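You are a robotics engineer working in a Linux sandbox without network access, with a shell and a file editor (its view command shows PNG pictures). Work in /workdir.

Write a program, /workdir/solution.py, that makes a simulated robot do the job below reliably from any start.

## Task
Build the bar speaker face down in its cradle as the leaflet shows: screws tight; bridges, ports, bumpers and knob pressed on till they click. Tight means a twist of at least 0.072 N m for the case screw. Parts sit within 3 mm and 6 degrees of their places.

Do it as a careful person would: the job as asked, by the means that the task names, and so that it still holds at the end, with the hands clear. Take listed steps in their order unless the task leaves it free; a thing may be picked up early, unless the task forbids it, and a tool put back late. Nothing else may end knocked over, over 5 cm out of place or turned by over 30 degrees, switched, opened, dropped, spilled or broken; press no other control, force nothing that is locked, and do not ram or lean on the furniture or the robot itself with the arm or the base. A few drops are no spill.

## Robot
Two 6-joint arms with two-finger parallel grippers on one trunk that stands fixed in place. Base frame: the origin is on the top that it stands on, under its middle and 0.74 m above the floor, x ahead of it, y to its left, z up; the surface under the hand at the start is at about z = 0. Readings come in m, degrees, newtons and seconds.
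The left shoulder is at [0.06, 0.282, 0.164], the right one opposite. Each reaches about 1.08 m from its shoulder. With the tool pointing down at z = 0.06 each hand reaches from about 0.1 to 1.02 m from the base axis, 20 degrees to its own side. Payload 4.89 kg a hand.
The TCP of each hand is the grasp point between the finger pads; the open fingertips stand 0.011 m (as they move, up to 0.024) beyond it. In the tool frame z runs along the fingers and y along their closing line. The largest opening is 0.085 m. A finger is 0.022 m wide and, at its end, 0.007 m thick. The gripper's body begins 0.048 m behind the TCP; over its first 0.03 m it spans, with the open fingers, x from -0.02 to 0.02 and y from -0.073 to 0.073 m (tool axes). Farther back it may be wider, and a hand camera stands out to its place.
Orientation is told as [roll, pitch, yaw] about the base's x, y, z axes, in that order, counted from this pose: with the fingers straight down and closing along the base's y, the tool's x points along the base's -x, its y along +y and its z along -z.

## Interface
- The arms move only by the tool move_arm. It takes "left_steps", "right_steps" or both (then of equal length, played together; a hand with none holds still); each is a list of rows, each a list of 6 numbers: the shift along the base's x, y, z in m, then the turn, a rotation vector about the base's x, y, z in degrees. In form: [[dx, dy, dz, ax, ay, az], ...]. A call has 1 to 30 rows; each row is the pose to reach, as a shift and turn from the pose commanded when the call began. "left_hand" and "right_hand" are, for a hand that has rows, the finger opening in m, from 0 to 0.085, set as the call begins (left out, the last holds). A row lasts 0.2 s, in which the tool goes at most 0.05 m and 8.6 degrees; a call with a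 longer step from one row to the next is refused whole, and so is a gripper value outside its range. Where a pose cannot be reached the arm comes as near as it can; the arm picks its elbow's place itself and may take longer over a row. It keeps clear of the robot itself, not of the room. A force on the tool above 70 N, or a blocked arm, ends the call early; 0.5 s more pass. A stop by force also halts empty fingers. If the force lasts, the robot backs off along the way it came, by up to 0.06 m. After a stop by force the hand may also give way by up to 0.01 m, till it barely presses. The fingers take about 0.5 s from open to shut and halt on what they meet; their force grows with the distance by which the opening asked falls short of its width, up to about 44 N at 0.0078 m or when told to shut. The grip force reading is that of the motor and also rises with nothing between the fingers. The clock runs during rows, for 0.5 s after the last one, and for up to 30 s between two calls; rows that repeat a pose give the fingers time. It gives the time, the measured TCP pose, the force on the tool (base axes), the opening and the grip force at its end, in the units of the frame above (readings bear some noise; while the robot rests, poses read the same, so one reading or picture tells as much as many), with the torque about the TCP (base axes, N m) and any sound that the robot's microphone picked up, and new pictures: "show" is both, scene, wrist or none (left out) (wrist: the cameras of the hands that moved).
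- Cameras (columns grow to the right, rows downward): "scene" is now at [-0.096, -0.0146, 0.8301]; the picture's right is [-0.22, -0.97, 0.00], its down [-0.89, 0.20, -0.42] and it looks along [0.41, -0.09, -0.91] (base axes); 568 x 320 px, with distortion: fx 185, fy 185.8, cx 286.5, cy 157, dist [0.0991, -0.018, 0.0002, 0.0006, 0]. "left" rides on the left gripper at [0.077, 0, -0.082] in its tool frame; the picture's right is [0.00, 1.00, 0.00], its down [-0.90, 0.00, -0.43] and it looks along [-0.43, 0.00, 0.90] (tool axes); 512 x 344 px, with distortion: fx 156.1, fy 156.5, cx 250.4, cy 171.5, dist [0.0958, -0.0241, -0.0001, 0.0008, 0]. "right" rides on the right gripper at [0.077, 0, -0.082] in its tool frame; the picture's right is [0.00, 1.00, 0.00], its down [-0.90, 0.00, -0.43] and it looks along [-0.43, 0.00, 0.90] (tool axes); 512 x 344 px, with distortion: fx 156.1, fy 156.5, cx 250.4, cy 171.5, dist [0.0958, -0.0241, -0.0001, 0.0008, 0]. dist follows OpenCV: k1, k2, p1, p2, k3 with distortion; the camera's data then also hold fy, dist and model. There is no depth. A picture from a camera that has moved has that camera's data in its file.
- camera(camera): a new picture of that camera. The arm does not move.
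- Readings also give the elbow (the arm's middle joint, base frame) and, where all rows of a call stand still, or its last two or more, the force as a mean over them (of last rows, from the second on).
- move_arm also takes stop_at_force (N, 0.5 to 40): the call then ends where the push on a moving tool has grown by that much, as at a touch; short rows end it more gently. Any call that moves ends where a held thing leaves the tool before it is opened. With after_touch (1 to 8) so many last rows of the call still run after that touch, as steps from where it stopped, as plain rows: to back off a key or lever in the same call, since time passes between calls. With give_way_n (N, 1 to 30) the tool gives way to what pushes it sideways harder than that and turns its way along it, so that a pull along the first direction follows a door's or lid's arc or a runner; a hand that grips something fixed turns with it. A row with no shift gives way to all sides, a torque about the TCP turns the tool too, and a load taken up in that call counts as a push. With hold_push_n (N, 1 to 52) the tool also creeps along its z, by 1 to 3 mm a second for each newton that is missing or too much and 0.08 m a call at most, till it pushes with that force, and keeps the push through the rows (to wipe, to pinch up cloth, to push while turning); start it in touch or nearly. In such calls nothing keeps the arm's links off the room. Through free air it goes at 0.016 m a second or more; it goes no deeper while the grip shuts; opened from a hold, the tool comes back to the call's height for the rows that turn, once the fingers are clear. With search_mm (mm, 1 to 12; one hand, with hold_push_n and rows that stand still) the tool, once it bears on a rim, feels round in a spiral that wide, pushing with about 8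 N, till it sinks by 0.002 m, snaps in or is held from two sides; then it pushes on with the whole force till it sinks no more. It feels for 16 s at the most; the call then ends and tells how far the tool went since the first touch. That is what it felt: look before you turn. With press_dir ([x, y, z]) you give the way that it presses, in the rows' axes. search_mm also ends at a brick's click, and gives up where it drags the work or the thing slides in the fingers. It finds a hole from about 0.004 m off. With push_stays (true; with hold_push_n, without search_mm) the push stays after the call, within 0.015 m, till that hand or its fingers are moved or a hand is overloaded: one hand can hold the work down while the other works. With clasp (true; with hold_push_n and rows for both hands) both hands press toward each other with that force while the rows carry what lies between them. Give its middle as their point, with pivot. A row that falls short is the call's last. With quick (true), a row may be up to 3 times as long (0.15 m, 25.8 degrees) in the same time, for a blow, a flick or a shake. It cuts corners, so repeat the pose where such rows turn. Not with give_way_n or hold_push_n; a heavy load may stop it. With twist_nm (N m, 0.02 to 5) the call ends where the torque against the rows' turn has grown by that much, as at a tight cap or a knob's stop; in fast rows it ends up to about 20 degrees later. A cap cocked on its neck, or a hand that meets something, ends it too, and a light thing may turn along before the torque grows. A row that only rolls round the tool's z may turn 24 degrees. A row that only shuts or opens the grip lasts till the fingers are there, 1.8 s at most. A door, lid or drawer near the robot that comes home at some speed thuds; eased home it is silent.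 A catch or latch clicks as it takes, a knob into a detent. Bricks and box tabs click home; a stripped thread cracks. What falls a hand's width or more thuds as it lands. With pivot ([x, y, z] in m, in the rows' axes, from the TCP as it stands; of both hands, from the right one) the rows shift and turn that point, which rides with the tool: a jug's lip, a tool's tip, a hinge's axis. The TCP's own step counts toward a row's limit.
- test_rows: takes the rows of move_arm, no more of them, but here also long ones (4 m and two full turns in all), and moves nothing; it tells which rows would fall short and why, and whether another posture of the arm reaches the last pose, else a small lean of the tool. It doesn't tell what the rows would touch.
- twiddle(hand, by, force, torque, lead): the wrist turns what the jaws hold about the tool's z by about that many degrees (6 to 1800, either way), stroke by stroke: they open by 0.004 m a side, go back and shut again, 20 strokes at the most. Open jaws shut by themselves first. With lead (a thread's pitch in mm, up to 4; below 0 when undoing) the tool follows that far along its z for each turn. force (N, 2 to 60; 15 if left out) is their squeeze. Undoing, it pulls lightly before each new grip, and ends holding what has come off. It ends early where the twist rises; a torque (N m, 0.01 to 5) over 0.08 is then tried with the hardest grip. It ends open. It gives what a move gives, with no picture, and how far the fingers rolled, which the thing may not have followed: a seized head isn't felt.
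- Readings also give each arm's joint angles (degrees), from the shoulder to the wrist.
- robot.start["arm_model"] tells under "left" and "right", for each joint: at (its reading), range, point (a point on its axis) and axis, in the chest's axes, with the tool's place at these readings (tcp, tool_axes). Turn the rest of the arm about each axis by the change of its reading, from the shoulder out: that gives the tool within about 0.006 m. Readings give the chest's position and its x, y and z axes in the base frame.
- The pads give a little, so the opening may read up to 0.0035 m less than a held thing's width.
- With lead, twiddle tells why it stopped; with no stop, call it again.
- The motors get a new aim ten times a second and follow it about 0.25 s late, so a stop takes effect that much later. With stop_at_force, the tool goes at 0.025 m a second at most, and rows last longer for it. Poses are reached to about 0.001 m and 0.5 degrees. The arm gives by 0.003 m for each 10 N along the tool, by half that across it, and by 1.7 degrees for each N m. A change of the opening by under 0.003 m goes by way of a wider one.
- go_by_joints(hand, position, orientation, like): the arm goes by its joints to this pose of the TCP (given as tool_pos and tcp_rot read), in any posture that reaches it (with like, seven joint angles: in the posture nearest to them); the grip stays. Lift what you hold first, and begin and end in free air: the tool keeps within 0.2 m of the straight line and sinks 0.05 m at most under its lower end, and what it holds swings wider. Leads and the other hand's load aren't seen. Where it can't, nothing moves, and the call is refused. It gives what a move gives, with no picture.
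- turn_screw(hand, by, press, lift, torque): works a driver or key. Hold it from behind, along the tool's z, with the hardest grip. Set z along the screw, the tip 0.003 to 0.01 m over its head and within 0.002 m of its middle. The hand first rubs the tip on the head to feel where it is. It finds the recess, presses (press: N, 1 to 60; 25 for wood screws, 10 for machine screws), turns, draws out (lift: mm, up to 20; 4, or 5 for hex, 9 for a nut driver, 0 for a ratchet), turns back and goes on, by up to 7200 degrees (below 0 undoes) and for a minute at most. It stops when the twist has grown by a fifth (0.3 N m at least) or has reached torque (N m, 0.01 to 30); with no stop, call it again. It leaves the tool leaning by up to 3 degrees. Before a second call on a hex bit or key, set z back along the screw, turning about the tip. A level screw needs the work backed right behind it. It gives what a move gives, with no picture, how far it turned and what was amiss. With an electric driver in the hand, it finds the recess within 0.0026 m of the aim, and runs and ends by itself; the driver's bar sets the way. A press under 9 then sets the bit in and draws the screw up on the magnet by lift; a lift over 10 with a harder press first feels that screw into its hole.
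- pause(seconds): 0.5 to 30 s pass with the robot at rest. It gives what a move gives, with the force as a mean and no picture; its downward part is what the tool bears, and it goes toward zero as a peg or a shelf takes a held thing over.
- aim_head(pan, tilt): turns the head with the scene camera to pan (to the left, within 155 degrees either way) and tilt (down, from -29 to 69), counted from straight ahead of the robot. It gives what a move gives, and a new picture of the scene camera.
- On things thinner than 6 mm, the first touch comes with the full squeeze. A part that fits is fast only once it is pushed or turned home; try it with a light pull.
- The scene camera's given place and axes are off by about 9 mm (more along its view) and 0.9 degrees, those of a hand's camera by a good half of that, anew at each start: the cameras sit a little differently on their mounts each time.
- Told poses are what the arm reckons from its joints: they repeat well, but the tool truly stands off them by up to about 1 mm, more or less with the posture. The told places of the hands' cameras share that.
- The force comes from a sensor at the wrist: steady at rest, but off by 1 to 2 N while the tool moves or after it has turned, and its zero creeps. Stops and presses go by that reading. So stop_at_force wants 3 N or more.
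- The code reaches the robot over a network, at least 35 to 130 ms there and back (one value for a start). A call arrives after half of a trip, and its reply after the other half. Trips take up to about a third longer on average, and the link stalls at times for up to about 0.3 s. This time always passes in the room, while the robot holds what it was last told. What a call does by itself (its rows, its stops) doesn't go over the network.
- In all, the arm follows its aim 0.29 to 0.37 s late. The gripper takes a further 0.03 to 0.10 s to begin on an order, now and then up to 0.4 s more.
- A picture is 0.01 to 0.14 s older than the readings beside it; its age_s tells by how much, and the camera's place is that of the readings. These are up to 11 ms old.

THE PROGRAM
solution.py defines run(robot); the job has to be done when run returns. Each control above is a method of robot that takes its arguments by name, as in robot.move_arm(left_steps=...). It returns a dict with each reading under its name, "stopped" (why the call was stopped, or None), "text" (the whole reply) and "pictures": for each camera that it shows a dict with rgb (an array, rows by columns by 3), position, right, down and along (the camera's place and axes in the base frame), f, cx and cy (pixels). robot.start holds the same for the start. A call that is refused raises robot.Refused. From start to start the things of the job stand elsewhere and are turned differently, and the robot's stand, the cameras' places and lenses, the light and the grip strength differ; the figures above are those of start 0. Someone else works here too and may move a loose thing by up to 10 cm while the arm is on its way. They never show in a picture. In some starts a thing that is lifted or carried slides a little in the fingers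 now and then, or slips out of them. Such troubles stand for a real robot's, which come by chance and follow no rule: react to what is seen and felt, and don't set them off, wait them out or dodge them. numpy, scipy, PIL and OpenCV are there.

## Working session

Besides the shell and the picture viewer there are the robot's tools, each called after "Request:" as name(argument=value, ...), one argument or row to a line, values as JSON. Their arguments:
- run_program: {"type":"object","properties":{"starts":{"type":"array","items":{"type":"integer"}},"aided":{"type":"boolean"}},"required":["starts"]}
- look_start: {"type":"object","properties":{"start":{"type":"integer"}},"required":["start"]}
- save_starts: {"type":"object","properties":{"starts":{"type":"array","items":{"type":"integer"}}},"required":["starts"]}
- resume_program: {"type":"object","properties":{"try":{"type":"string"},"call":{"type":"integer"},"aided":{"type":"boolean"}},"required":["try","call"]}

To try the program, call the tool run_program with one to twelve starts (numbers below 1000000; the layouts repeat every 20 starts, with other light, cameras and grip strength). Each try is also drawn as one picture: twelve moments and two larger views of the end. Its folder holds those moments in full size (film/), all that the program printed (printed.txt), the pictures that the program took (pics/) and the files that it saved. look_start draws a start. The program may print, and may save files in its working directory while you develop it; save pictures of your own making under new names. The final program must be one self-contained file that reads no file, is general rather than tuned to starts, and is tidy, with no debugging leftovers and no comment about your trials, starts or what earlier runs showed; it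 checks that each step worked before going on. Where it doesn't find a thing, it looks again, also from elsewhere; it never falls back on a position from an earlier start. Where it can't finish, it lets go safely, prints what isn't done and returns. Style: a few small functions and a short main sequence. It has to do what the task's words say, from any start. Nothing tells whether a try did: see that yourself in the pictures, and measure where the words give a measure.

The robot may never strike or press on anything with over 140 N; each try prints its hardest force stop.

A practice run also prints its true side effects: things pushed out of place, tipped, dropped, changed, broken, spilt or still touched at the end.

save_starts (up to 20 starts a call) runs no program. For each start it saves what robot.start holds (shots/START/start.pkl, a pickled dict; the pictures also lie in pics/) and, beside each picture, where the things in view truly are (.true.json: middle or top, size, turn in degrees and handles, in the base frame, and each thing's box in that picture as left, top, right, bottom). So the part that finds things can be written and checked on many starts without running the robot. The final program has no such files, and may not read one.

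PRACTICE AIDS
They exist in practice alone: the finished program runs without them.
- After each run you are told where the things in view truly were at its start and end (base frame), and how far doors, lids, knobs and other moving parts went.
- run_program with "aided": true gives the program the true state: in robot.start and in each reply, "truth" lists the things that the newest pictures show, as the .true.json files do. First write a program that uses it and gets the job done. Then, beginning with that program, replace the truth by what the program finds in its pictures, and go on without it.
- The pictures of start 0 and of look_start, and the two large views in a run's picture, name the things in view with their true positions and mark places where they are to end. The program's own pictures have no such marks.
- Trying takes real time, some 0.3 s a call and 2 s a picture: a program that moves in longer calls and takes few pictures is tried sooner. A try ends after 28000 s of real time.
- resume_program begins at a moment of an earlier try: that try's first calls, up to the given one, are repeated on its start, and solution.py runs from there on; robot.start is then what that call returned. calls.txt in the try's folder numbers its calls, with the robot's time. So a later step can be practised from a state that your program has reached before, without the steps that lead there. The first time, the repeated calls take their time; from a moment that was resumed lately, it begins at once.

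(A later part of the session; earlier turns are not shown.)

Request:
resume_program(
  try="045_start247",
  call=801,
  aided=true,
)

```text
start 247: the program ran to its end; ended at 1726 s after 155 calls; force stops 1, the hardest at 70 N; side effects: none; picture: runs/046_start247/film.png
truly, at the start (base frame, m): front housing middle [0.45, 0.078, 0.022], turned -84.0 degrees; steel mesh disc middle [0.317, 0.401, 0.003], turned 162.0 degrees; bar driver middle [0.097, 0.162, 0.012], turned 17.0 degrees; steel mesh disc middle [0.295, 0.505, 0.003], turned -60.0 degrees; bar driver middle [0.219, 0.399, 0.012], turned -35.0 degrees; blue cell pack middle [0.459, 0.618, 0.01], turned 33.0 degrees; sound board middle [0.506, 0.528, 0.024], turned -113.0 degrees; rear shell middle [0.37, -0.17, 0.019], turned 0.0 degrees; driver bridge middle [0.455, 0.323, 0.004], turned -160.0 degrees; driver bridge middle [0.208, 0.654, 0.004], turned 139.0 degrees; case screw middle [0.307, -0.262, 0.01], turned 174.0 degrees; case screw middle [0.342, -0.4, 0.01], turned 168.0 degrees; bass port middle [0.556, 0.387, 0.011], turned 27.0 degrees; rubber bumper middle [0.413, 0.396, 0.006], turned 42.0 degrees; bass port middle [0.372, 0.325, 0.011], turned 174.0 degrees; rubber bumper middle [0.209, 0.51, 0.006], turned -147.0 degrees
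truly, at the end (base frame, m): front housing middle [0.29, 0.12, 0.034], turned -90.0 degrees; steel mesh disc middle [0.292, 0.231, 0.018], turned 136.0 degrees; steel mesh disc middle [0.289, 0.008, 0.018], turned 173.0 degrees; bar driver middle [0.289, 0.007, 0.033], turned 45.0 degrees; blue cell pack middle [0.291, 0.149, 0.025], turned -90.0 degrees; sound board middle [0.291, 0.081, 0.045], turned -90.0 degrees; rear shell middle [0.291, 0.12, 0.055], turned -90.0 degrees; driver bridge middle [0.291, 0.232, 0.05], turned 90.0 degrees; driver bridge middle [0.289, 0.008, 0.05], turned -91.0 degrees; case screw middle [0.324, -0.041, 0.052], turned -46.0 degrees; case screw middle [0.326, 0.28, 0.052], turned 138.0 degrees; case screw middle [0.254, -0.04, 0.052], turned -180.0 degrees; case screw middle [0.256, 0.28, 0.052], turned -162.0 degrees; bass port middle [0.315, 0.042, 0.055], turned 65.0 degrees; rubber bumper middle [0.292, 0.242, 0.064], turned 18.0 degrees; bass port middle [0.316, 0.198, 0.055], turned 173.0 degrees
[0.255, 0.28, 0.052] -148.0 2: 0.020 F1 0.0; 4: 0.060 F0 -1.0; 6: 0.030 F1 -1.0; 9: 0.050 F0 -2.0; 13: 0.030 F1 -3.0; 20: 0.040 F2 -14.0
[0.254, -0.04, 0.052] -173.0 2: 0.000 F1 0.0; 4: 0.020 F1 -4.0; 6: 0.020 F1 -4.0; 9: 0.050 F1 -5.0; 13: -0.030 F1 -5.0; 20: 0.070 F0 -7.0
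[0.325, -0.04, 0.052] -28.0 2: 0.020 F2 0.0; 4: 0.030 F1 0.0; 6: 0.030 F1 0.0; 9: 0.030 F1 -4.0; 13: 0.070 F4 -8.0; 20: 0.010 F4 -18.0
[0.326, 0.28, 0.052] 142.0 2: 0.060 F0 0.0; 4: 0.020 F0 0.0; 6: 0.020 F0 0.0; 9: 0.060 F0 -1.0; 13: 0.060 F1 -2.0; 20: 0.050 F0 -4.0
```

```bash
cd /workdir && cp dev/final_v1.py solution.py; ls -la --time-style=full-iso dev/e40.py runs/046_start247/printed.txt runs/046_start247/v*.pkl | awk '{print $7,$9}' | sed -n '1,4p;$p'; grep -n -i 'stopped\|70 N\|heard' runs/046_start247/calls.log | cut -c1-300; grep -l 'twist\|moment' dev/e*.py | tr '\n' ' '; grep -il 'crack\|strip' runs/*/printed.txt runs/*/calls.log runs/*/log.txt 2>/dev/null | head
```

```text
19:53:55.080401507 dev/e40.py
20:33:56.124409507 runs/046_start247/printed.txt
20:25:29.172481396 runs/046_start247/v0767.pkl
20:25:54.265903185 runs/046_start247/v0775.pkl
20:33:56.124409507 runs/046_start247/v0914.pkl
10:770 1492.2 r  feel_down<run {'steps': 11, 'stop_at_force': 4} [0.2556,0.2807,0.0822]|[0.0,-0.1,-144.2]|F[0.6,0.3,0.7]|M[-0.06,0.07,0.0]|gap0.016|G0.0|stopped in row 10 (right hand): TOUCH
48:808 1552.4 r  feel_down<run {'steps': 10, 'stop_at_force': 4} [0.254,-0.0397,0.0821]|[0.0,0.1,-163.5]|F[0.6,0.0,0.2]|M[-0.02,0.07,0.0]|gap0.0156|G0.1|stopped in row 10 (right hand): TOUCH
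71:831 1592.7 r  run<<module> {'steps': 17} [0.2541,-0.0395,0.0857]|[0.0,-0.4,-166.4]|F[-0.7,-0.2,1.1]|M[-0.02,-0.06,-0.02]|gap0.0|G35.0|stops so far: 1,the hardest at 70 N|stopped in row 6 (right hand): the force on the tool passed its limit at 70 N (the readings are from after the stop); the comma
72:832 1594.0 r  grip<run {'steps': 2, 'hand': 0.036} [0.2541,-0.0395,0.0857]|[0.0,-0.4,-166.4]|F[-0.3,0.4,-0.3]|mean force: [-0.46,-0.1,-0.27]|M[-0.07,-0.04,-0.02]|gap0.036|G0.0|stops so far: 1,the hardest at 70 N
74:834 1595.6 r  run<<module> {'steps': 3, 'hand': 0.016} [0.2539,-0.0397,0.0825]|[0.0,0.2,-163.3]|F[-0.1,0.3,-0.5]|mean force: [-0.17,0.2,-0.38]|M[-0.05,-0.01,0.01]|gap0.016|G0.1|stops so far: 1,the hardest at 70 N
75:835 1596.9 r  grip<run {'steps': 2, 'hand': 0.0} [0.2539,-0.0398,0.0825]|[0.0,0.2,-163.3]|F[0.4,0.2,-0.4]|mean force: [0.14,-0.1,-0.39]|M[-0.09,0.02,0.01]|gap0.0088|G45.0|stops so far: 1,the hardest at 70 N
76:836 1602.5 r  run<<module> {'steps': 24} [0.2538,-0.0401,0.0825]|[-0.1,0.2,177.1]|F[-0.2,0.0,-0.5]|mean force: [-0.15,-0.05,-0.31]|M[-0.01,-0.03,0.08]|gap0.0088|G44.3|stops so far: 1,the hardest at 70 N
77:837 1603.8 r  grip<run {'steps': 2, 'hand': 0.036} [0.2538,-0.0401,0.0824]|[-0.1,0.2,176.6]|F[-0.2,-0.1,-0.5]|mean force: [-0.19,-0.16,-0.44]|M[0.02,-0.04,0.0]|gap0.0356|G0.1|stops so far: 1,the hardest at 70 N
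79:839 1604.9 r  run<<module> {'steps': 1} [0.254,-0.04,0.1125]|[-0.2,0.2,176.6]|F[0.1,0.0,-0.4]|M[0.01,0.02,-0.02]|gap0.0356|G0.1|stops so far: 1,the hardest at 70 N
81:841 1606.9 r  travel<stand_over {'steps': 5} [0.3243,-0.0404,0.112]|[0.0,-0.4,-169.4]|F[-0.1,-0.1,-0.2]|M[0.01,-0.01,0.0]|gap0.0356|G0.0|stops so far: 1,the hardest at 70 N
82:842 1608.2 r  grip<run {'steps': 2, 'hand': 0.016} [0.3243,-0.0404,0.112]|[0.0,-0.4,-169.4]|F[-0.1,0.3,-0.3]|mean force: [-0.08,-0.03,-0.14]|M[-0.05,-0.04,0.0]|gap0.0156|G0.1|stops so far: 1,the hardest at 70 N
84:844 1609.3 r  run<<module> {'steps': 1} [0.3253,-0.0401,0.112]|[-0.1,0.1,-169.9]|F[-0.7,-0.1,-0.3]|M[-0.02,-0.1,0.0]|gap0.0156|G0.2|stops so far: 1,the hardest at 70 N
85:845 1611.1 r  feel_down<run {'steps': 5, 'stop_at_force': 6} [0.3255,-0.0398,0.0902]|[-0.1,0.1,-169.9]|F[0.6,0.3,-0.1]|M[-0.01,0.1,0.0]|gap0.0156|G0.2|stops so far: 1,the hardest at 70 N
86:846 1613.8 r  feel_down<run {'steps': 11, 'stop_at_force': 4} [0.3253,-0.04,0.082]|[-0.1,0.1,-169.9]|F[0.1,-0.6,0.9]|M[0.07,0.03,0.0]|gap0.0156|G0.0|stops so far: 1,the hardest at 70 N|stopped in row 10 (right hand): TOUCH
87:847 1615.1 r  run<<module> {'steps': 3, 'hand': 0.016} [0.3244,-0.0403,0.0828]|[0.3,0.1,-169.5]|F[0.4,-0.4,0.1]|mean force: [0.24,-0.41,0.14]|M[0.06,0.08,-0.01]|gap0.0156|G0.1|stops so far: 1,the hardest at 70 N
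88:848 1616.5 r  grip<run {'steps': 2, 'hand': 0.0} [0.3245,-0.0403,0.0828]|[0.3,0.1,-169.5]|F[0.4,0.0,0.4]|mean force: [0.2,-0.12,0.29]|M[-0.02,0.07,-0.02]|gap0.0088|G44.9|stops so far: 1,the hardest at 70 N
89:849 1618.5 r  run<<module> {'steps': 6} [0.3251,-0.0398,0.0829]|[-0.1,0.0,-171.7]|F[-1.3,1.4,-0.1]|mean force: [-0.82,0.47,-0.04]|M[0.02,-0.1,0.01]|gap0.0088|G44.9|stops so far: 1,the hardest at 70 N
90:850 1619.8 r  grip<run {'steps': 2, 'hand': 0.036} [0.3252,-0.0398,0.0829]|[-0.1,0.0,-171.7]|F[-0.2,-0.3,-0.2]|mean force: [-0.48,-0.32,-0.06]|M[0.02,-0.04,-0.01]|gap0.036|G0.0|stops so far: 1,the hardest at 70 N
92:852 1621.3 r  run<<module> {'steps': 3, 'hand': 0.016} [0.325,-0.0399,0.0821]|[-0.1,0.0,-169.6]|F[0.3,0.1,-0.1]|mean force: [0.16,-0.27,0.21]|M[0.0,0.01,-0.01]|gap0.016|G0.0|stops so far: 1,the hardest at 70 N
93:853 1622.7 r  grip<run {'steps': 2, 'hand': 0.0} [0.325,-0.04,0.0823]|[-0.1,0.0,-169.6]|F[-0.2,-0.8,0.6]|mean force: [0.04,-0.48,0.46]|M[0.04,-0.03,-0.03]|gap0.0088|G44.5|stops so far: 1,the hardest at 70 N
94:854 1625.0 r  run<<module> {'steps': 8} [0.3249,-0.0399,0.0823]|[-0.1,0.0,-173.9]|F[0.1,-0.4,0.0]|mean force: [-0.05,-0.45,-0.12]|M[0.02,0.0,0.02]|gap0.0088|G44.4|stops so far: 1,the hardest at 70 N
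95:855 1626.4 r  grip<run {'steps': 2, 'hand': 0.036} [0.3249,-0.0399,0.0823]|[-0.1,0.0,-173.9]|F[-0.2,-0.4,-0.7]|mean force: [-0.17,-0.47,-0.39]|M[0.05,-0.03,-0.03]|gap0.0364|G0.1|stops so far: 1,the hardest at 70 N
97:857 1627.9 r  run<<module> {'steps': 3, 'hand': 0.016} [0.325,-0.04,0.0825]|[0.4,0.1,-169.6]|F[0.1,-0.2,-0.3]|mean force: [0.23,-0.34,-0.19]|M[0.01,0.02,-0.01]|gap0.0156|G0.1|stops so far: 1,the hardest at 70 N
98:858 1629.3 r  grip<run {'steps': 2, 'hand': 0.0} [0.325,-0.0399,0.0825]|[0.4,0.1,-169.6]|F[0.4,0.0,-0.1]|mean force: [0.09,-0.11,0.11]|M[0.02,0.08,-0.02]|gap0.0088|G44.3|stops so far: 1,the hardest at 70 N
99:859 1632.1 r  run<<module> {'steps': 10} [0.3251,-0.0402,0.0825]|[-0.3,0.1,-175.5]|F[-0.4,-0.1,0.2]|mean force: [-0.26,0.06,-0.01]|M[0.01,-0.06,0.02]|gap0.0088|G44.4|stops so far: 1,the hardest at 70 N
100:860 1633.4 r  grip<run {'steps': 2, 'hand': 0.036} [0.325,-0.0402,0.0825]|[-0.3,0.1,-175.5]|F[-0.3,0.0,-0.3]|mean force: [-0.32,0.14,0.02]|M[0.01,-0.05,-0.02]|gap0.0364|G0.0|stops so far: 1,the hardest at 70 N
102:862 1635.0 r  run<<module> {'steps': 3, 'hand': 0.016} [0.3253,-0.04,0.0834]|[0.2,-0.4,-169.6]|F[0.1,0.4,-0.1]|mean force: [0.07,0.13,-0.45]|M[-0.06,0.04,-0.02]|gap0.0156|G0.0|stops so far: 1,the hardest at 70 N
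103:863 1636.3 r  grip<run {'steps': 2, 'hand': 0.0} [0.325,-0.04,0.0837]|[0.0,-0.4,-169.7]|F[0.4,2.1,-0.3]|mean force: [-0.66,0.0,0.95]|M[-0.01,-0.09,-0.08]|gap0.0088|G44.9|stops so far: 1,the hardest at 70 N
104:864 1639.7 r  run<<module> {'steps': 13} [0.3257,-0.0395,0.0856]|[0.0,0.4,-178.6]|F[0.0,-0.8,11.0]|mean force: [0.12,-0.74,10.88]|M[0.02,-0.03,0.01]|gap0.0|G34.6|stops so far: 1,the hardest at 70 N
105:865 1641.5 r  grip<run {'steps': 2, 'hand': 0.036} [0.3258,-0.0395,0.0857]|[0.1,0.3,-178.7]|F[-0.5,-0.1,0.2]|mean force: [-0.26,0.13,0.51]|M[-0.02,-0.09,-0.02]|gap0.036|G0.1|stops so far: 1,the hardest at 70 N
107:867 1643.3 r  run<<module> {'steps': 4, 'hand': 0.016} [0.3252,-0.0397,0.082]|[0.1,0.1,-169.9]|F[0.7,-1.3,7.4]|mean force: [0.69,-1.23,7.91]|M[-0.03,-0.04,-0.04]|gap0.016|G0.0|stops so far: 1,the hardest at 70 N
108:868 1644.9 r  grip<run {'steps': 2, 'hand': 0.0} [0.3249,-0.0398,0.0821]|[-0.1,0.1,-169.9]|F[0.0,1.8,7.7]|mean force: [-0.07,0.78,7.84]|M[-0.04,-0.01,-0.01]|gap0.0088|G45.3|stops so far: 1,the hardest at 70 N
109:869 1649.0 r  run<<module> {'steps': 17} [0.3246,-0.0398,0.0822]|[-0.2,-0.1,177.6]|F[-3.1,0.8,8.7]|mean force: [-2.69,0.91,8.3]|M[0.02,-0.03,0.03]|gap0.0088|G44.7|stops so far: 1,the hardest at 70 N
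110:870 1650.8 r  grip<run {'steps': 2, 'hand': 0.036} [0.3246,-0.0398,0.0822]|[-0.2,-0.1,177.6]|F[0.0,0.0,-0.3]|mean force: [-0.04,-0.15,-0.15]|M[-0.01,0.01,0.0]|gap0.0364|G0.0|stops so far: 1,the hardest at 70 N
112:872 1652.5 r  run<<module> {'steps': 4, 'hand': 0.016} [0.3257,-0.0403,0.082]|[0.0,-0.1,-169.8]|F[1.1,1.3,3.9]|mean force: [1.45,1.39,4.21]|M[0.03,-0.14,-0.02]|gap0.0156|G0.1|stops so far: 1,the hardest at 70 N
113:873 1653.9 r  grip<run {'steps': 2, 'hand': 0.0} [0.3253,-0.04,0.082]|[0.1,0.1,-169.8]|F[1.1,0.8,4.1]|mean force: [0.83,0.9,4.34]|M[-0.07,-0.08,-0.03]|gap0.0088|G45.0|stops so far: 1,the hardest at 70 N
114:874 1659.5 r  run<<module> {'steps': 24} [0.3247,-0.0402,0.0822]|[0.2,-0.2,170.6]|F[-1.7,-1.1,5.7]|mean force: [-1.63,-0.99,5.71]|M[0.03,-0.03,-0.01]|gap0.0088|G44.7|stops so far: 1,the hardest at 70 N
115:875 1661.2 r  grip<run {'steps': 2, 'hand': 0.036} [0.3247,-0.0403,0.0822]|[0.2,-0.2,170.6]|F[0.5,-0.3,0.0]|mean force: [0.19,-0.25,0.19]|M[0.03,0.06,-0.03]|gap0.036|G0.1|stops so far: 1,the hardest at 70 N
117:877 1662.4 r  run<<module> {'steps': 1} [0.3251,-0.041,0.1102]|[0.1,-0.2,170.6]|F[-0.3,0.3,-0.3]|M[-0.05,-0.03,-0.04]|gap0.036|G0.1|stops so far: 1,the hardest at 70 N
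119:879 1665.5 r  travel<stand_over {'steps': 11} [0.3271,0.2823,0.1117]|[0.2,-0.3,-149.3]|F[0.3,-0.4,0.1]|M[0.04,0.03,0.0]|gap0.036|G0.0|stops so far: 1,the hardest at 70 N
120:880 1666.9 r  grip<run {'steps': 2, 'hand': 0.016} [0.3272,0.2823,0.1117]|[0.2,-0.3,-149.3]|F[0.3,-0.3,-0.1]|mean force: [0.09,-0.2,-0.2]|M[0.02,0.03,-0.01]|gap0.016|G0.1|stops so far: 1,the hardest at 70 N
122:882 1668.0 r  run<<module> {'steps': 1} [0.3259,0.2797,0.112]|[-0.2,0.3,-149.3]|F[-0.1,-0.1,-0.5]|M[0.0,0.01,-0.01]|gap0.016|G0.1|stops so far: 1,the hardest at 70 N
123:883 1669.7 r  feel_down<run {'steps': 5, 'stop_at_force': 6} [0.326,0.2796,0.09]|[-0.2,0.3,-149.3]|F[-0.2,0.1,0.2]|M[-0.01,-0.02,-0.01]|gap0.016|G0.1|stops so far: 1,the hardest at 70 N
124:884 1672.5 r  feel_down<run {'steps': 11, 'stop_at_force': 4} [0.3261,0.2795,0.082]|[-0.2,0.3,-149.3]|F[0.1,0.7,0.9]|M[-0.11,-0.01,0.01]|gap0.016|G0.0|stops so far: 1,the hardest at 70 N|stopped in row 11 (right hand): TOUCH
125:885 1673.9 r  run<<module> {'steps': 3, 'hand': 0.016} [0.3256,0.2807,0.0821]|[0.2,-0.3,-149.3]|F[0.1,0.2,-0.3]|mean force: [0.08,0.01,-0.02]|M[-0.04,0.0,0.0]|gap0.016|G0.1|stops so far: 1,the hardest at 70 N
126:886 1675.2 r  grip<run {'steps': 2, 'hand': 0.0} [0.3255,0.2808,0.0825]|[0.2,-0.3,-149.3]|F[-0.8,1.2,-0.9]|mean force: [-0.57,0.82,-0.78]|M[-0.09,-0.08,0.02]|gap0.0088|G44.9|stops so far: 1,the hardest at 70 N
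127:887 1677.2 r  run<<module> {'steps': 6} [0.3261,0.2797,0.0825]|[-0.2,0.3,-150.7]|F[0.1,0.0,-0.2]|mean force: [-0.01,0.15,-0.44]|M[-0.04,0.0,0.06]|gap0.0088|G45.0|stops so far: 1,the hardest at 70 N
128:888 1678.6 r  grip<run {'steps': 2, 'hand': 0.036} [0.3261,0.2797,0.0824]|[-0.2,0.3,-150.8]|F[0.0,0.0,-0.2]|mean force: [0.02,0.07,-0.34]|M[-0.01,0.0,0.02]|gap0.0364|G0.0|stops so far: 1,the hardest at 70 N
130:890 1680.1 r  run<<module> {'steps': 3, 'hand': 0.016} [0.3261,0.2797,0.0829]|[0.2,-0.3,-149.2]|F[0.0,0.0,-0.5]|mean force: [-0.15,-0.13,-0.53]|M[0.01,0.0,0.01]|gap0.0164|G0.0|stops so far: 1,the hardest at 70 N
131:891 1681.5 r  grip<run {'steps': 2, 'hand': 0.0} [0.326,0.2798,0.083]|[0.2,-0.3,-149.2]|F[-0.3,0.4,0.0]|mean force: [-0.36,0.15,-0.08]|M[0.03,0.01,0.02]|gap0.0088|G45.2|stops so far: 1,the hardest at 70 N
132:892 1683.8 r  run<<module> {'steps': 8} [0.3259,0.28,0.083]|[0.0,0.2,-153.3]|F[0.2,0.0,-0.3]|mean force: [0.38,-0.24,-0.36]|M[0.02,0.0,0.03]|gap0.0088|G44.9|stops so far: 1,the hardest at 70 N
133:893 1685.2 r  grip<run {'steps': 2, 'hand': 0.036} [0.3259,0.28,0.0829]|[0.0,0.2,-153.3]|F[0.3,0.1,-0.2]|mean force: [0.27,-0.1,-0.36]|M[0.0,0.03,-0.02]|gap0.0364|G0.1|stops so far: 1,the hardest at 70 N
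135:895 1686.7 r  run<<module> {'steps': 3, 'hand': 0.016} [0.3259,0.28,0.0821]|[0.0,0.2,-149.0]|F[-0.1,0.4,0.2]|mean force: [-0.28,0.22,-0.02]|M[-0.03,0.01,-0.02]|gap0.0164|G0.0|stops so far: 1,the hardest at 70 N
136:896 1692.7 r  grip<run {'steps': 2, 'hand': 0.0} [0.3259,0.28,0.0823]|[0.0,0.2,-149.0]|F[-0.3,-0.2,-0.3]|mean force: [-0.33,-0.19,-0.19]|M[-0.03,-0.03,-0.02]|gap0.0088|G10.2|stops so far: 1,the hardest at 70 N
137:897 1695.4 r  run<<module> {'steps': 10} [0.3261,0.2801,0.0822]|[-0.1,-0.3,-155.0]|F[0.2,0.3,-0.3]|mean force: [0.16,0.34,-0.31]|M[-0.01,-0.01,0.0]|gap0.0088|G9.5|stops so far: 1,the hardest at 70 N
138:898 1696.8 r  grip<run {'steps': 2, 'hand': 0.036} [0.3261,0.2801,0.0821]|[-0.1,-0.3,-155.0]|F[0.0,0.6,-0.4]|mean force: [0.08,0.29,-0.37]|M[-0.08,-0.01,-0.01]|gap0.036|G0.0|stops so far: 1,the hardest at 70 N
140:900 1698.3 r  run<<module> {'steps': 3, 'hand': 0.016} [0.3261,0.2799,0.0832]|[-0.1,0.2,-149.3]|F[-0.4,0.5,-0.3]|mean force: [-0.34,0.05,-0.53]|M[-0.09,-0.08,-0.02]|gap0.016|G0.0|stops so far: 1,the hardest at 70 N
141:901 1699.7 r  grip<run {'steps': 2, 'hand': 0.0} [0.3261,0.2799,0.0831]|[-0.1,0.2,-149.3]|F[-0.7,0.4,0.2]|mean force: [-0.46,0.33,-0.12]|M[-0.03,-0.09,-0.01]|gap0.0088|G44.5|stops so far: 1,the hardest at 70 N
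142:902 1703.0 r  run<<module> {'steps': 13} [0.3262,0.2799,0.083]|[-0.2,-0.1,-157.9]|F[0.0,0.2,0.1]|mean force: [0.07,0.12,-0.11]|M[-0.02,-0.01,0.04]|gap0.0088|G44.8|stops so far: 1,the hardest at 70 N
143:903 1704.4 r  grip<run {'steps': 2, 'hand': 0.036} [0.3261,0.28,0.0829]|[0.4,-0.1,-157.9]|F[0.0,-0.1,-0.6]|mean force: [0.05,-0.06,-0.59]|M[0.02,-0.02,-0.02]|gap0.0364|G0.0|stops so far: 1,the hardest at 70 N
145:905 1706.2 r  run<<module> {'steps': 4, 'hand': 0.016} [0.3262,0.2801,0.0822]|[-0.1,-0.1,-149.2]|F[-0.7,0.3,-0.4]|mean force: [-0.45,0.25,-0.46]|M[-0.04,-0.13,0.0]|gap0.0164|G0.0|stops so far: 1,the hardest at 70 N
146:906 1707.5 r  grip<run {'steps': 2, 'hand': 0.0} [0.3263,0.2801,0.0822]|[-0.1,-0.1,-149.2]|F[-0.2,0.2,-0.4]|mean force: [-0.34,0.03,-0.41]|M[-0.05,-0.05,-0.02]|gap0.0088|G45.1|stops so far: 1,the hardest at 70 N
147:907 1711.7 r  run<<module> {'steps': 17} [0.3255,0.2802,0.0821]|[-0.1,0.0,-162.1]|F[0.1,0.3,-0.4]|mean force: [0.09,0.43,-0.37]|M[-0.04,0.01,0.06]|gap0.0088|G44.6|stops so far: 1,the hardest at 70 N
148:908 1713.1 r  grip<run {'steps': 2, 'hand': 0.036} [0.3255,0.2802,0.0823]|[-0.1,0.0,-162.1]|F[0.0,0.4,-0.4]|mean force: [-0.04,0.48,-0.3]|M[-0.04,-0.01,-0.01]|gap0.0364|G0.1|stops so far: 1,the hardest at 70 N
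150:910 1714.8 r  run<<module> {'steps': 4, 'hand': 0.016} [0.3256,0.2802,0.0823]|[-0.1,0.0,-149.2]|F[0.3,-0.1,-0.6]|mean force: [0.27,-0.02,-0.48]|M[0.02,0.01,-0.01]|gap0.0156|G0.0|stops so far: 1,the hardest at 70 N
151:911 1716.1 r  grip<run {'steps': 2, 'hand': 0.0} [0.3255,0.2802,0.0825]|[-0.1,0.0,-149.2]|F[-0.2,-0.4,-0.5]|mean force: [0.06,-0.09,-0.52]|M[0.09,-0.01,-0.02]|gap0.0088|G45.1|stops so far: 1,the hardest at 70 N
152:912 1722.6 r  run<<module> {'steps': 24} [0.3263,0.2793,0.0823]|[0.0,0.1,-169.2]|F[0.3,0.2,-0.2]|mean force: [0.05,0.35,-0.35]|M[-0.01,0.04,0.04]|gap0.0088|G44.9|stops so far: 1,the hardest at 70 N
153:913 1724.8 r  grip<run {'steps': 2, 'hand': 0.036} [0.3264,0.2794,0.0826]|[0.0,0.1,-169.2]|F[0.3,0.1,-0.2]|mean force: [0.14,0.06,-0.7]|M[0.0,0.03,0.01]|gap0.036|G0.1|stops so far: 1,the hardest at 70 N
155:915 1725.9 r  run<<module> {'steps': 1} [0.3264,0.2792,0.1134]|[0.0,0.2,-169.2]|F[0.0,0.0,-0.9]|M[0.02,-0.01,-0.04]|gap0.036|G0.0|stops so far: 1,the hardest at 70 N
dev/e10.py dev/e16.py dev/e17.py dev/e18.py dev/e19.py dev/e40.py dev/e7.py dev/e9.py 
```

```bash
cd /workdir && sed -n '8,45p' runs/046_start247/calls.log | cut -c1-190
```

```text
768 1487.9 r  run<<module> {'steps': 1} [0.2556,0.2805,0.1112]|[0.0,0.0,-144.2]|F[0.3,-0.2,-0.4]|M[0.01,0.08,-0.02]|gap0.016|G0.0
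769 1489.6 r  feel_down<run {'steps': 5, 'stop_at_force': 6} [0.2555,0.2802,0.0895]|[0.0,-0.1,-144.2]|F[-0.4,-0.6,0.2]|M[0.09,-0.06,0.03]|gap0.016|G0.1
770 1492.2 r  feel_down<run {'steps': 11, 'stop_at_force': 4} [0.2556,0.2807,0.0822]|[0.0,-0.1,-144.2]|F[0.6,0.3,0.7]|M[-0.06,0.07,0.0]|gap0.016|G0.0|stopped in row 10 (right hand): TOUCH
771 1493.6 r  run<<module> {'steps': 3, 'hand': 0.016} [0.2552,0.2792,0.0823]|[0.0,-0.1,-144.2]|F[0.4,0.0,0.4]|mean force: [0.29,0.31,0.62]|M[-0.01,0.05,0.0]|gap0.016|G0.1
772 1495.1 r  grip<run {'steps': 2, 'hand': 0.0} [0.2552,0.2794,0.0825]|[0.0,0.0,-144.2]|F[-0.3,0.6,0.5]|mean force: [-0.13,0.46,0.55]|M[-0.01,-0.03,0.05]|gap0.0088|G44.8
773 1498.0 r  run<<module> {'steps': 6} [0.2552,0.2794,0.0825]|[0.0,-0.1,-146.0]|F[-0.2,0.3,0.0]|mean force: [-0.12,0.53,-0.16]|M[-0.03,-0.04,0.02]|gap0.0088|G45.3
774 1500.2 r  grip<run {'steps': 2, 'hand': 0.036} [0.2552,0.2795,0.0828]|[0.0,-0.1,-146.0]|F[0.3,0.1,0.2]|mean force: [0.07,0.26,-0.15]|M[0.0,0.03,-0.02]|gap0.0356|G0.0
775 1500.2 r camera look<true  taken
776 1501.9 r  run<<module> {'steps': 3, 'hand': 0.016} [0.2547,0.2806,0.0825]|[0.0,-0.1,-144.5]|F[0.5,-0.2,0.4]|mean force: [0.32,-0.19,0.41]|M[0.03,0.05,-0.03]|gap0.0156|G0.1
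777 1503.3 r  grip<run {'steps': 2, 'hand': 0.0} [0.2548,0.2804,0.0826]|[0.0,-0.1,-144.4]|F[1.2,-1.2,0.3]|mean force: [0.73,-1.04,0.55]|M[-0.02,0.06,0.02]|gap0.0088|G44.9
778 1505.6 r  run<<module> {'steps': 8} [0.2548,0.2804,0.0826]|[0.1,-0.1,-148.1]|F[0.4,0.0,0.4]|mean force: [0.39,-0.02,0.32]|M[-0.02,0.04,0.03]|gap0.0084|G44.9
779 1507.0 r  grip<run {'steps': 2, 'hand': 0.036} [0.2548,0.2804,0.0826]|[0.1,-0.1,-148.1]|F[0.6,0.0,0.4]|mean force: [0.47,0.08,0.37]|M[0.0,0.08,-0.02]|gap0.0356|G0.0
780 1507.0 r camera look<true  taken
781 1508.5 r  run<<module> {'steps': 3, 'hand': 0.016} [0.2551,0.2791,0.083]|[-0.3,0.5,-144.5]|F[0.4,-0.2,0.6]|mean force: [0.4,-0.25,0.25]|M[0.0,0.07,0.0]|gap0.0156|G0.1
782 1509.9 r  grip<run {'steps': 2, 'hand': 0.0} [0.255,0.2792,0.0831]|[-0.3,0.5,-144.4]|F[-0.1,1.0,0.4]|mean force: [0.03,0.4,0.68]|M[-0.01,0.11,0.03]|gap0.0088|G45.3
783 1512.6 r  run<<module> {'steps': 10} [0.2552,0.2802,0.0833]|[0.1,-0.1,-150.1]|F[0.7,0.6,0.0]|mean force: [0.37,0.42,0.09]|M[-0.08,0.07,0.03]|gap0.0088|G44.7
784 1514.0 r  grip<run {'steps': 2, 'hand': 0.036} [0.2552,0.2802,0.0832]|[0.1,-0.1,-150.1]|F[0.1,0.7,0.2]|mean force: [0.28,0.55,0.08]|M[-0.12,0.0,-0.02]|gap0.0356|G0.0
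785 1514.0 r camera look<true  taken
786 1515.6 r  run<<module> {'steps': 3, 'hand': 0.016} [0.255,0.2803,0.0823]|[0.0,-0.1,-144.2]|F[0.2,0.3,-0.2]|mean force: [0.09,0.21,-0.16]|M[-0.06,0.02,-0.01]|gap0.0156|G0.1
787 1516.9 r  grip<run {'steps': 2, 'hand': 0.0} [0.255,0.2801,0.0824]|[0.1,-0.1,-144.3]|F[-0.3,-0.6,-0.2]|mean force: [-0.1,-0.47,0.05]|M[-0.05,-0.03,-0.04]|gap0.0088|G44.6
788 1520.3 r  run<<module> {'steps': 13} [0.2549,0.2801,0.0824]|[-0.2,-0.1,-153.0]|F[0.0,0.6,0.2]|mean force: [0.52,0.45,0.22]|M[-0.05,-0.02,0.04]|gap0.0088|G44.3
789 1521.9 r  grip<run {'steps': 2, 'hand': 0.036} [0.2549,0.2801,0.0823]|[-0.2,-0.1,-153.0]|F[0.3,0.4,0.0]|mean force: [0.59,0.46,0.27]|M[-0.06,0.03,-0.01]|gap0.0356|G0.1
790 1521.9 r camera look<true  taken
791 1523.6 r  run<<module> {'steps': 4, 'hand': 0.016} [0.2551,0.28,0.0837]|[-0.1,-0.1,-144.4]|F[0.1,-0.1,0.1]|mean force: [0.09,0.05,0.07]|M[0.01,0.0,-0.02]|gap0.0156|G0.1
792 1525.0 r  grip<run {'steps': 2, 'hand': 0.0} [0.255,0.2799,0.0839]|[-0.1,-0.1,-144.4]|F[0.0,0.0,0.4]|mean force: [0.01,-0.28,0.52]|M[-0.12,0.03,-0.02]|gap0.0088|G44.6
793 1529.1 r  run<<module> {'steps': 17} [0.2554,0.28,0.0858]|[0.1,0.3,-157.4]|F[1.5,-0.6,6.8]|mean force: [1.19,-0.51,7.0]|M[-0.03,0.01,0.01]|gap0.0|G34.8
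794 1530.9 r  grip<run {'steps': 2, 'hand': 0.036} [0.2555,0.2801,0.0859]|[0.2,0.2,-157.4]|F[0.4,0.1,0.2]|mean force: [0.5,0.03,0.41]|M[-0.02,0.06,-0.01]|gap0.036|G0.1
795 1530.9 r camera look<true  taken
796 1532.6 r  run<<module> {'steps': 4, 'hand': 0.016} [0.2547,0.2805,0.0819]|[0.1,0.2,-144.2]|F[-0.1,0.8,5.2]|mean force: [-0.11,0.77,5.12]|M[-0.02,0.03,-0.03]|gap0.016|G0.1
797 1533.9 r  grip<run {'steps': 2, 'hand': 0.0} [0.2545,0.2802,0.0821]|[0.1,0.3,-144.1]|F[-0.9,-0.9,7.0]|mean force: [-0.15,-0.91,6.7]|M[-0.08,-0.08,-0.02]|gap0.0088|G45.0
798 1539.5 r  run<<module> {'steps': 24} [0.2543,0.2804,0.082]|[-0.3,-0.2,-164.0]|F[-0.1,2.9,5.4]|mean force: [-0.15,2.74,5.21]|M[-0.11,0.0,0.01]|gap0.0088|G44.9
799 1541.3 r  grip<run {'steps': 2, 'hand': 0.036} [0.2543,0.2805,0.082]|[-0.3,-0.2,-164.0]|F[0.3,0.2,0.2]|mean force: [0.4,0.49,0.69]|M[-0.04,0.04,-0.03]|gap0.0356|G0.0
800 1541.3 r camera look<true  taken
801 1542.4 r  run<<module> {'steps': 1} [0.2548,0.2792,0.11]|[-0.3,-0.2,-164.0]|F[0.2,0.5,0.0]|M[-0.07,0.02,-0.04]|gap0.0356|G0.1
802 1542.4 r test_rows <genexpr><can_follow {'steps': 23} every row is in reach
803 1545.5 r  travel<stand_over {'steps': 11} [0.2538,-0.0396,0.112]|[0.0,0.1,-163.5]|F[0.1,0.0,0.2]|M[-0.01,-0.01,0.0]|gap0.0356|G0.0
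804 1547.0 r  grip<run {'steps': 2, 'hand': 0.016} [0.2538,-0.0395,0.1119]|[0.0,0.1,-163.5]|F[0.2,0.5,0.1]|mean force: [0.03,0.38,-0.02]|M[-0.08,0.0,0.0]|gap0.0156|G0.1
805 1547.0 r camera look<true  taken
```

```bash
cd /workdir && for e in 16 17 18 19; do echo "#### e$e"; cat dev/e$e.py | cut -c1-260; done; uptime; ps aux --sort=-%cpu | head -4 | cut -c1-150
```

```text
#### e16

def screw_truth(arm):
    p = arm.pose; arm.move(raised(p, 10)); arm.move(raised(p, 25) @ frame(x=15)); arm.look(); arm.move(raised(p, 10)); arm.move(p)
    return [(t['yaw'], t['foot_top_z'][1]) for t in _T['truth'] if t['name'] == 'case screw' and t['centre'][2] > 0.04]
def run(robot):
    try:
        worker = Worker(Spy(robot)); d = restore(worker, STATE); seat = STEPS[d['step']]
        shell = next(t for t in worker.bench.built if t.kind is seat.host)
        yaws = stand_over(worker, shell.pose @ frame(*seat.place, seat.z))
        arm = worker.arm
        arm.grip(16)
        arm.feel_down(raised(arm.pose, -34), 12)
        hole = np.r_[apply(shell.pose, (*seat.place, 0))[:2], arm.pose[2, 3]]
        arc = [frame(*hole + (0, 0, 0.4), yaw=yaw) for yaw in yaws]
        arm.move(arc[0])
        def tests(thrs, gap=0, step=1.5, n=6):
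            out = []
            for thr in thrs:
                arm.move(arc[0], 16); arm.grip(gap); p = arm.pose; m0 = arm.read('moment')[2]
                try:
                    r = arm.play([turned(p, -step * k) for k in range(1, n + 1)], twist_nm=thr)
                    out.append('%.3f:%s/%.1f/M%.2f/z%.1f' % (thr, 'STOP' if r['stopped'] else '-', wrap(angles(p)[2] - angles(arm.pose)[2]), arm.read('moment')[2] - m0, arm.pose[2, 3] - hole[2]))
                except Trouble: out.append('cam')
                arm.grip(16)
            log(gap, step, out)
        tests((0.02, 0.02, 0.03), 16)
        tests((0.02, 0.03, 0.04, 0.05, 0.06))
        for i in range(10):
            try: arm.follow(arc[:1] * 2 + arc, 0)
            except Trouble as t: log('cam', angles(arm.pose)[2])
            arm.grip(16); arm.follow(arm.way(arm.pose, arc[0])[::-2][::-1])
            if i > 4 or i == 0: log(i, screw_truth(arm))
        tests((0.05, 0.06, 0.07, 0.08, 0.09, 0.10, 0.11, 0.12, 0.14)); log(screw_truth(arm))
        tests((0.07, 0.08, 0.09, 0.10, 0.11, 0.12, 0.14), 0, 5, 3); log(screw_truth(arm))
        tests((0.05, 0.06, 0.07, 0.08, 0.09), 4); log(screw_truth(arm))
    except Exception: log('CRASH', traceback.format_exc())
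STATE='/workdir/runs/018_start13/state_384.pk'
#### e17

def screw_truth(arm):
    p = arm.pose; arm.move(raised(p, 10)); arm.move(raised(p, 25) @ frame(x=15), 16); arm.look(); arm.move(raised(p, 10))
    return [(t['yaw'], t['foot_top_z'][1]) for t in _T['truth'] if t['name'] == 'case screw' and t['centre'][2] > 0.04]
def run(robot):
    try:
        worker = Worker(Spy(robot)); d = restore(worker, STATE); arm = worker.arm
        top = frame(*arm.pose[:3, 3], yaw=angles(arm.pose)[2]); side = raised(top, -3.5)
        log(top[:3, 3], screw_truth(arm))
        def turn(thr, step=1.5, n=8, **kw):
            p = arm.pose; m0 = arm.read('moment')[2]
            r = arm.play([turned(p, -step * k) for k in range(1, n + 1)], twist_nm=thr, **kw)
            return '%.2f:%s/%.1f/M%.2f/F%.0f' % (thr, ('STOP' if 'torque' in r['stopped'] else r['stopped']) if r['stopped'] else '-', wrap(angles(p)[2] - angles(arm.pose)[2]), arm.read('moment')[2] - m0, arm.read('wrist_force')[2])
        def pinch(thrs, dx=0):
            out = []
            for thr in thrs:
                arm.move(side @ frame(x=dx), 16); arm.grip(0); arm.grip(0); out.append(turn(thr)); arm.grip(16)
            log('pinch', dx, out, screw_truth(arm))
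        def push(force, thrs):
            out = []; arm.move(raised(top, 5)); arm.grip(0)
            for thr in thrs:
                arm.move(raised(top, 1)); arm.play([arm.pose] * 8, hold_push_n=force, press_dir=[0, 0, -1]); out.append(turn(thr, hold_push_n=force, press_dir=[0, 0, -1]))
                arm.move(raised(arm.pose, 8))
            log('push', force, out, screw_truth(arm))
        pinch((0.05, 0.06, 0.07, 0.08, 0.09))
        push(25, (0.04, 0.06, 0.08, 0.10))
        push(50, (0.06, 0.08, 0.10, 0.12, 0.14))
    except Exception: log('CRASH', traceback.format_exc())
STATE='/workdir/runs/018_start5/state_417.pk'
#### e18

def screw_truth(arm):
    p = arm.pose; arm.move(raised(p, 10)); arm.move(raised(p, 25) @ frame(x=15), 16); arm.look(); arm.move(raised(p, 10))
    return [t['yaw'] for t in _T['truth'] if t['name'] == 'case screw' and t['centre'][2] > 0.04]
def run(robot):
    try:
        worker = Worker(Spy(robot)); d = restore(worker, STATE); seat = STEPS[d['step']]
        shell = next(t for t in worker.bench.built if t.kind is seat.host)
        yaws = stand_over(worker, shell.pose @ frame(*seat.place, seat.z))
        arm = worker.arm
        arm.grip(16)
        arm.feel_down(raised(arm.pose, -34), 12, 1.2)
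        hole = np.r_[apply(shell.pose, (*seat.place, 0))[:2], arm.pose[2, 3]]
        arc = [frame(*hole + (0, 0, 0.4), yaw=yaw) for yaw in yaws]
        side = arc[5]; top = raised(side, 3.6)
        def turn(thr, step=1.5, n=25, **kw):
            p = arm.pose
            r = arm.play([turned(p, -step * k) for k in range(1, n + 1)], twist_nm=thr, **kw)
            return '%.3f:%s/%.1f' % (thr, ('STOP' if 'torque' in r['stopped'] else r['stopped'][30:60]) if r['stopped'] else '-', wrap(angles(p)[2] - angles(arm.pose)[2])) + ''.join(re.findall('heard.*', r['text']))
        def pinch(thr, **kw):
            arm.move(raised(side, 8), 16); arm.move(side); arm.grip(0); arm.grip(0); o = turn(thr, **kw); arm.grip(16)
            log('pinch', o, screw_truth(arm)); return 'STOP' in o
        def push(force, thr, **kw):
            arm.move(raised(top, 5)); arm.grip(0)
            arm.move(raised(top, 1)); arm.play([arm.pose] * 8, hold_push_n=force, press_dir=[0, 0, -1]); o = turn(thr, hold_push_n=force, press_dir=[0, 0, -1], **kw)
            log('push', force, o, screw_truth(arm))
        arm.move(arc[0])
        for i in range(6): stroke(arm, arc, 3)
        arm.move(raised(arm.pose, 12))
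        for thr in (0.02, 0.03, 0.05): push(50, thr, n=8)
        for i in range(12):
            if pinch(0.035, step=3, n=28): break
        for thr in (0.03, 0.04, 0.05, 0.06, 0.07, 0.08, 0.09, 0.10, 0.12): pinch(thr)
        log('undo')
        for thr in (0.05, 0.07, 0.09, 0.2):
            if not pinch(thr, step=-2.5, n=28): break
        for thr in (0.03, 0.05, 0.07, 0.08, 0.10, 0.12, 0.14, 0.16): push(50, thr, n=30, step=2)
        for thr in (0.06, 0.08, 0.10, 0.12, 0.14): pinch(thr)
    except Exception: log('CRASH', traceback.format_exc())
STATE='/workdir/runs/018_start0/state_502.pk'
#### e19

def seen(arm):
    arm.look()
    return [t['yaw'] for t in _T['truth'] if t['name'] == 'case screw' and t['centre'][2] > 0.04]
def screw_truth(arm):
    p = arm.pose; arm.move(raised(p, 10)); arm.move(raised(p, 25) @ frame(x=15), 16); y = seen(arm); arm.move(raised(p, 10))
    return y
def run(robot):
    try:
        worker = Worker(Spy(robot)); d = restore(worker, STATE); seat = STEPS[d['step']]
        shell = next(t for t in worker.bench.built if t.kind is seat.host)
        yaws = stand_over(worker, shell.pose @ frame(*seat.place, seat.z))
        arm = worker.arm
        arm.grip(16)
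        arm.feel_down(raised(arm.pose, -34), 12, 1.2)
        hole = np.r_[apply(shell.pose, (*seat.place, 0))[:2], arm.pose[2, 3]]
        arc = [frame(*hole + (0, 0, 0.4), yaw=yaw) for yaw in yaws]
        side = arc[5]; top = raised(side, 3.6)
        def turn(thr, step=1.5, n=25, **kw):
            p = arm.pose
            r = arm.play([turned(p, -step * k) for k in range(1, n + 1)], twist_nm=thr, **kw)
            return '%.3f:%s/%.1f' % (thr, ('STOP' if 'torque' in r['stopped'] else r['stopped'][30:60]) if r['stopped'] else '-', wrap(angles(p)[2] - angles(arm.pose)[2])) + ''.join(re.findall('heard.*', r['text']))
        def pinch(thr, **kw):
            arm.move(raised(side, 8), 16); arm.move(side); arm.grip(0); arm.grip(0); o = turn(thr, **kw); arm.grip(16)
            y = screw_truth(arm); log('pinch', o, y); return y[0]
        def push(force, thr, **kw):
            arm.move(raised(top, 5)); arm.grip(0)
            arm.move(raised(top, 1)); arm.play([arm.pose] * 8, hold_push_n=force, press_dir=[0, 0, -1]); o = turn(thr, hold_push_n=force, press_dir=[0, 0, -1], **kw)
            log('push', force, o, arm.read('moment')[2], screw_truth(arm))
        def steps(step, n):
            arm.move(raised(side, 8), 16); arm.move(side); m0 = arm.read('moment')[2]; arm.grip(0); arm.grip(0); out = []
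            for k in range(n):
                arm.play([turned(arm.pose, -step)])
                f = arm.read('wrist_force') @ arm.pose[:3, :3]
                out.append('%.0f:%s:%.2f:%.0f,%.0f' % (wrap(angles(side)[2] - angles(arm.pose)[2]), ''.join('%.0f' % y for y in seen(arm)), arm.read('moment')[2], f[0], f[1]))
            arm.grip(16); log('steps', m0, ' '.join(out), seen(arm), screw_truth(arm))
        arm.move(arc[0])
        for i in range(6): stroke(arm, arc, 3)
        arm.move(raised(arm.pose, 12))
        for i in range(3): y = pinch(0.3, step=3, n=27)
        steps(5, 6); steps(4, 12); steps(3, 14); steps(3, 10)
        for i in range(3): push(50, 0.3, n=30, step=2)
        steps(3, 10)
        for i in range(3): push(50, 0.3, n=12, step=15)
        steps(3, 10); steps(-3, 20)
    except Exception: log('CRASH', traceback.format_exc())
STATE='/workdir/runs/018_start0/state_502.pk'
 20:36:28 up 17:24,  0 users,  load average: 0.00, 0.00, 0.00
USER       PID %CPU %MEM    VSZ   RSS TTY      STAT START   TIME COMMAND
root         1  0.5  0.3  67164 14656 ?        S<Ll 03:11   6:13 /process_api --firecracker-init --addr 0.0.0.0:2024 --max-ws-buffer-size 32768 --bloc
root     17127  0.1  0.0      0     0 ?        I    20:25   0:01 [kdamond.0]
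```

```bash
cd /workdir && for r in runs/00[5-9]* runs/01* runs/02[0-9]*; do [ -f $r/solution.py ] || continue; for e in 7 9 10 16 17 18 19; do if [ "$(tail -5 $r/solution.py | md5sum)" = "$(tail -5 dev/e$e.py | md5sum)" ]; then echo $r e$e $(wc -c < $r/printed.txt) $(wc -c < $r/log.txt 2>/dev/null); fi; done; done 2>/dev/null; ls runs | cut -c1-3 | uniq -c | tr '\n' ' '
```

```text
runs/009_start12 e7 0 1448
runs/009_start2 e7 0 2191
runs/011_start0 e9 0 3950
runs/011_start0 e10 0 3950
runs/011_start1 e9 0 4922
runs/011_start1 e10 0 4922
runs/011_start2 e9 606 2112
runs/011_start2 e10 606 2112
runs/011_start3 e9 893 3437
runs/011_start3 e10 893 3437
runs/011_start4 e9 0 4916
runs/011_start4 e10 0 4916
runs/011_start5 e9 0 4982
runs/011_start5 e10 0 4982
runs/011_start6 e9 479 2784
runs/011_start6 e10 479 2784
runs/011_start7 e9 479 2191
runs/011_start7 e10 479 2191
runs/012_start0 e9 0 11961
runs/012_start0 e10 0 11961
runs/012_start1 e9 0 8023
runs/012_start1 e10 0 8023
runs/012_start2 e9 606 6500
runs/012_start2 e10 606 6500
runs/012_start5 e9 606 2479
runs/012_start5 e10 606 2479
runs/012_start6 e9 606 6606
runs/012_start6 e10 606 6606
runs/012_start7 e9 0 7385
runs/012_start7 e10 0 7385
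runs/020_start13 e16 0 1174
runs/022_start5 e17 0 518
runs/023_start0 e18 0 1273
runs/024_start0 e19 0 2115
      1 002       1 003       1 004       1 005       3 006       1 007      12 008       2 009      10 010       8 011       6 012       4 013       6 014       1 015       1 016       6 017       3 018       1 019       1 020       4 021       1 022       1 023       1 024       8 025       4 026       2 027       2 028       4 029      10 030       1 031       1 032       5 033       6 034       1 035       1 036       2 037       8 038       1 039       7 040      12 041       6 042       6 043       6 044      10 045       1 046 
```

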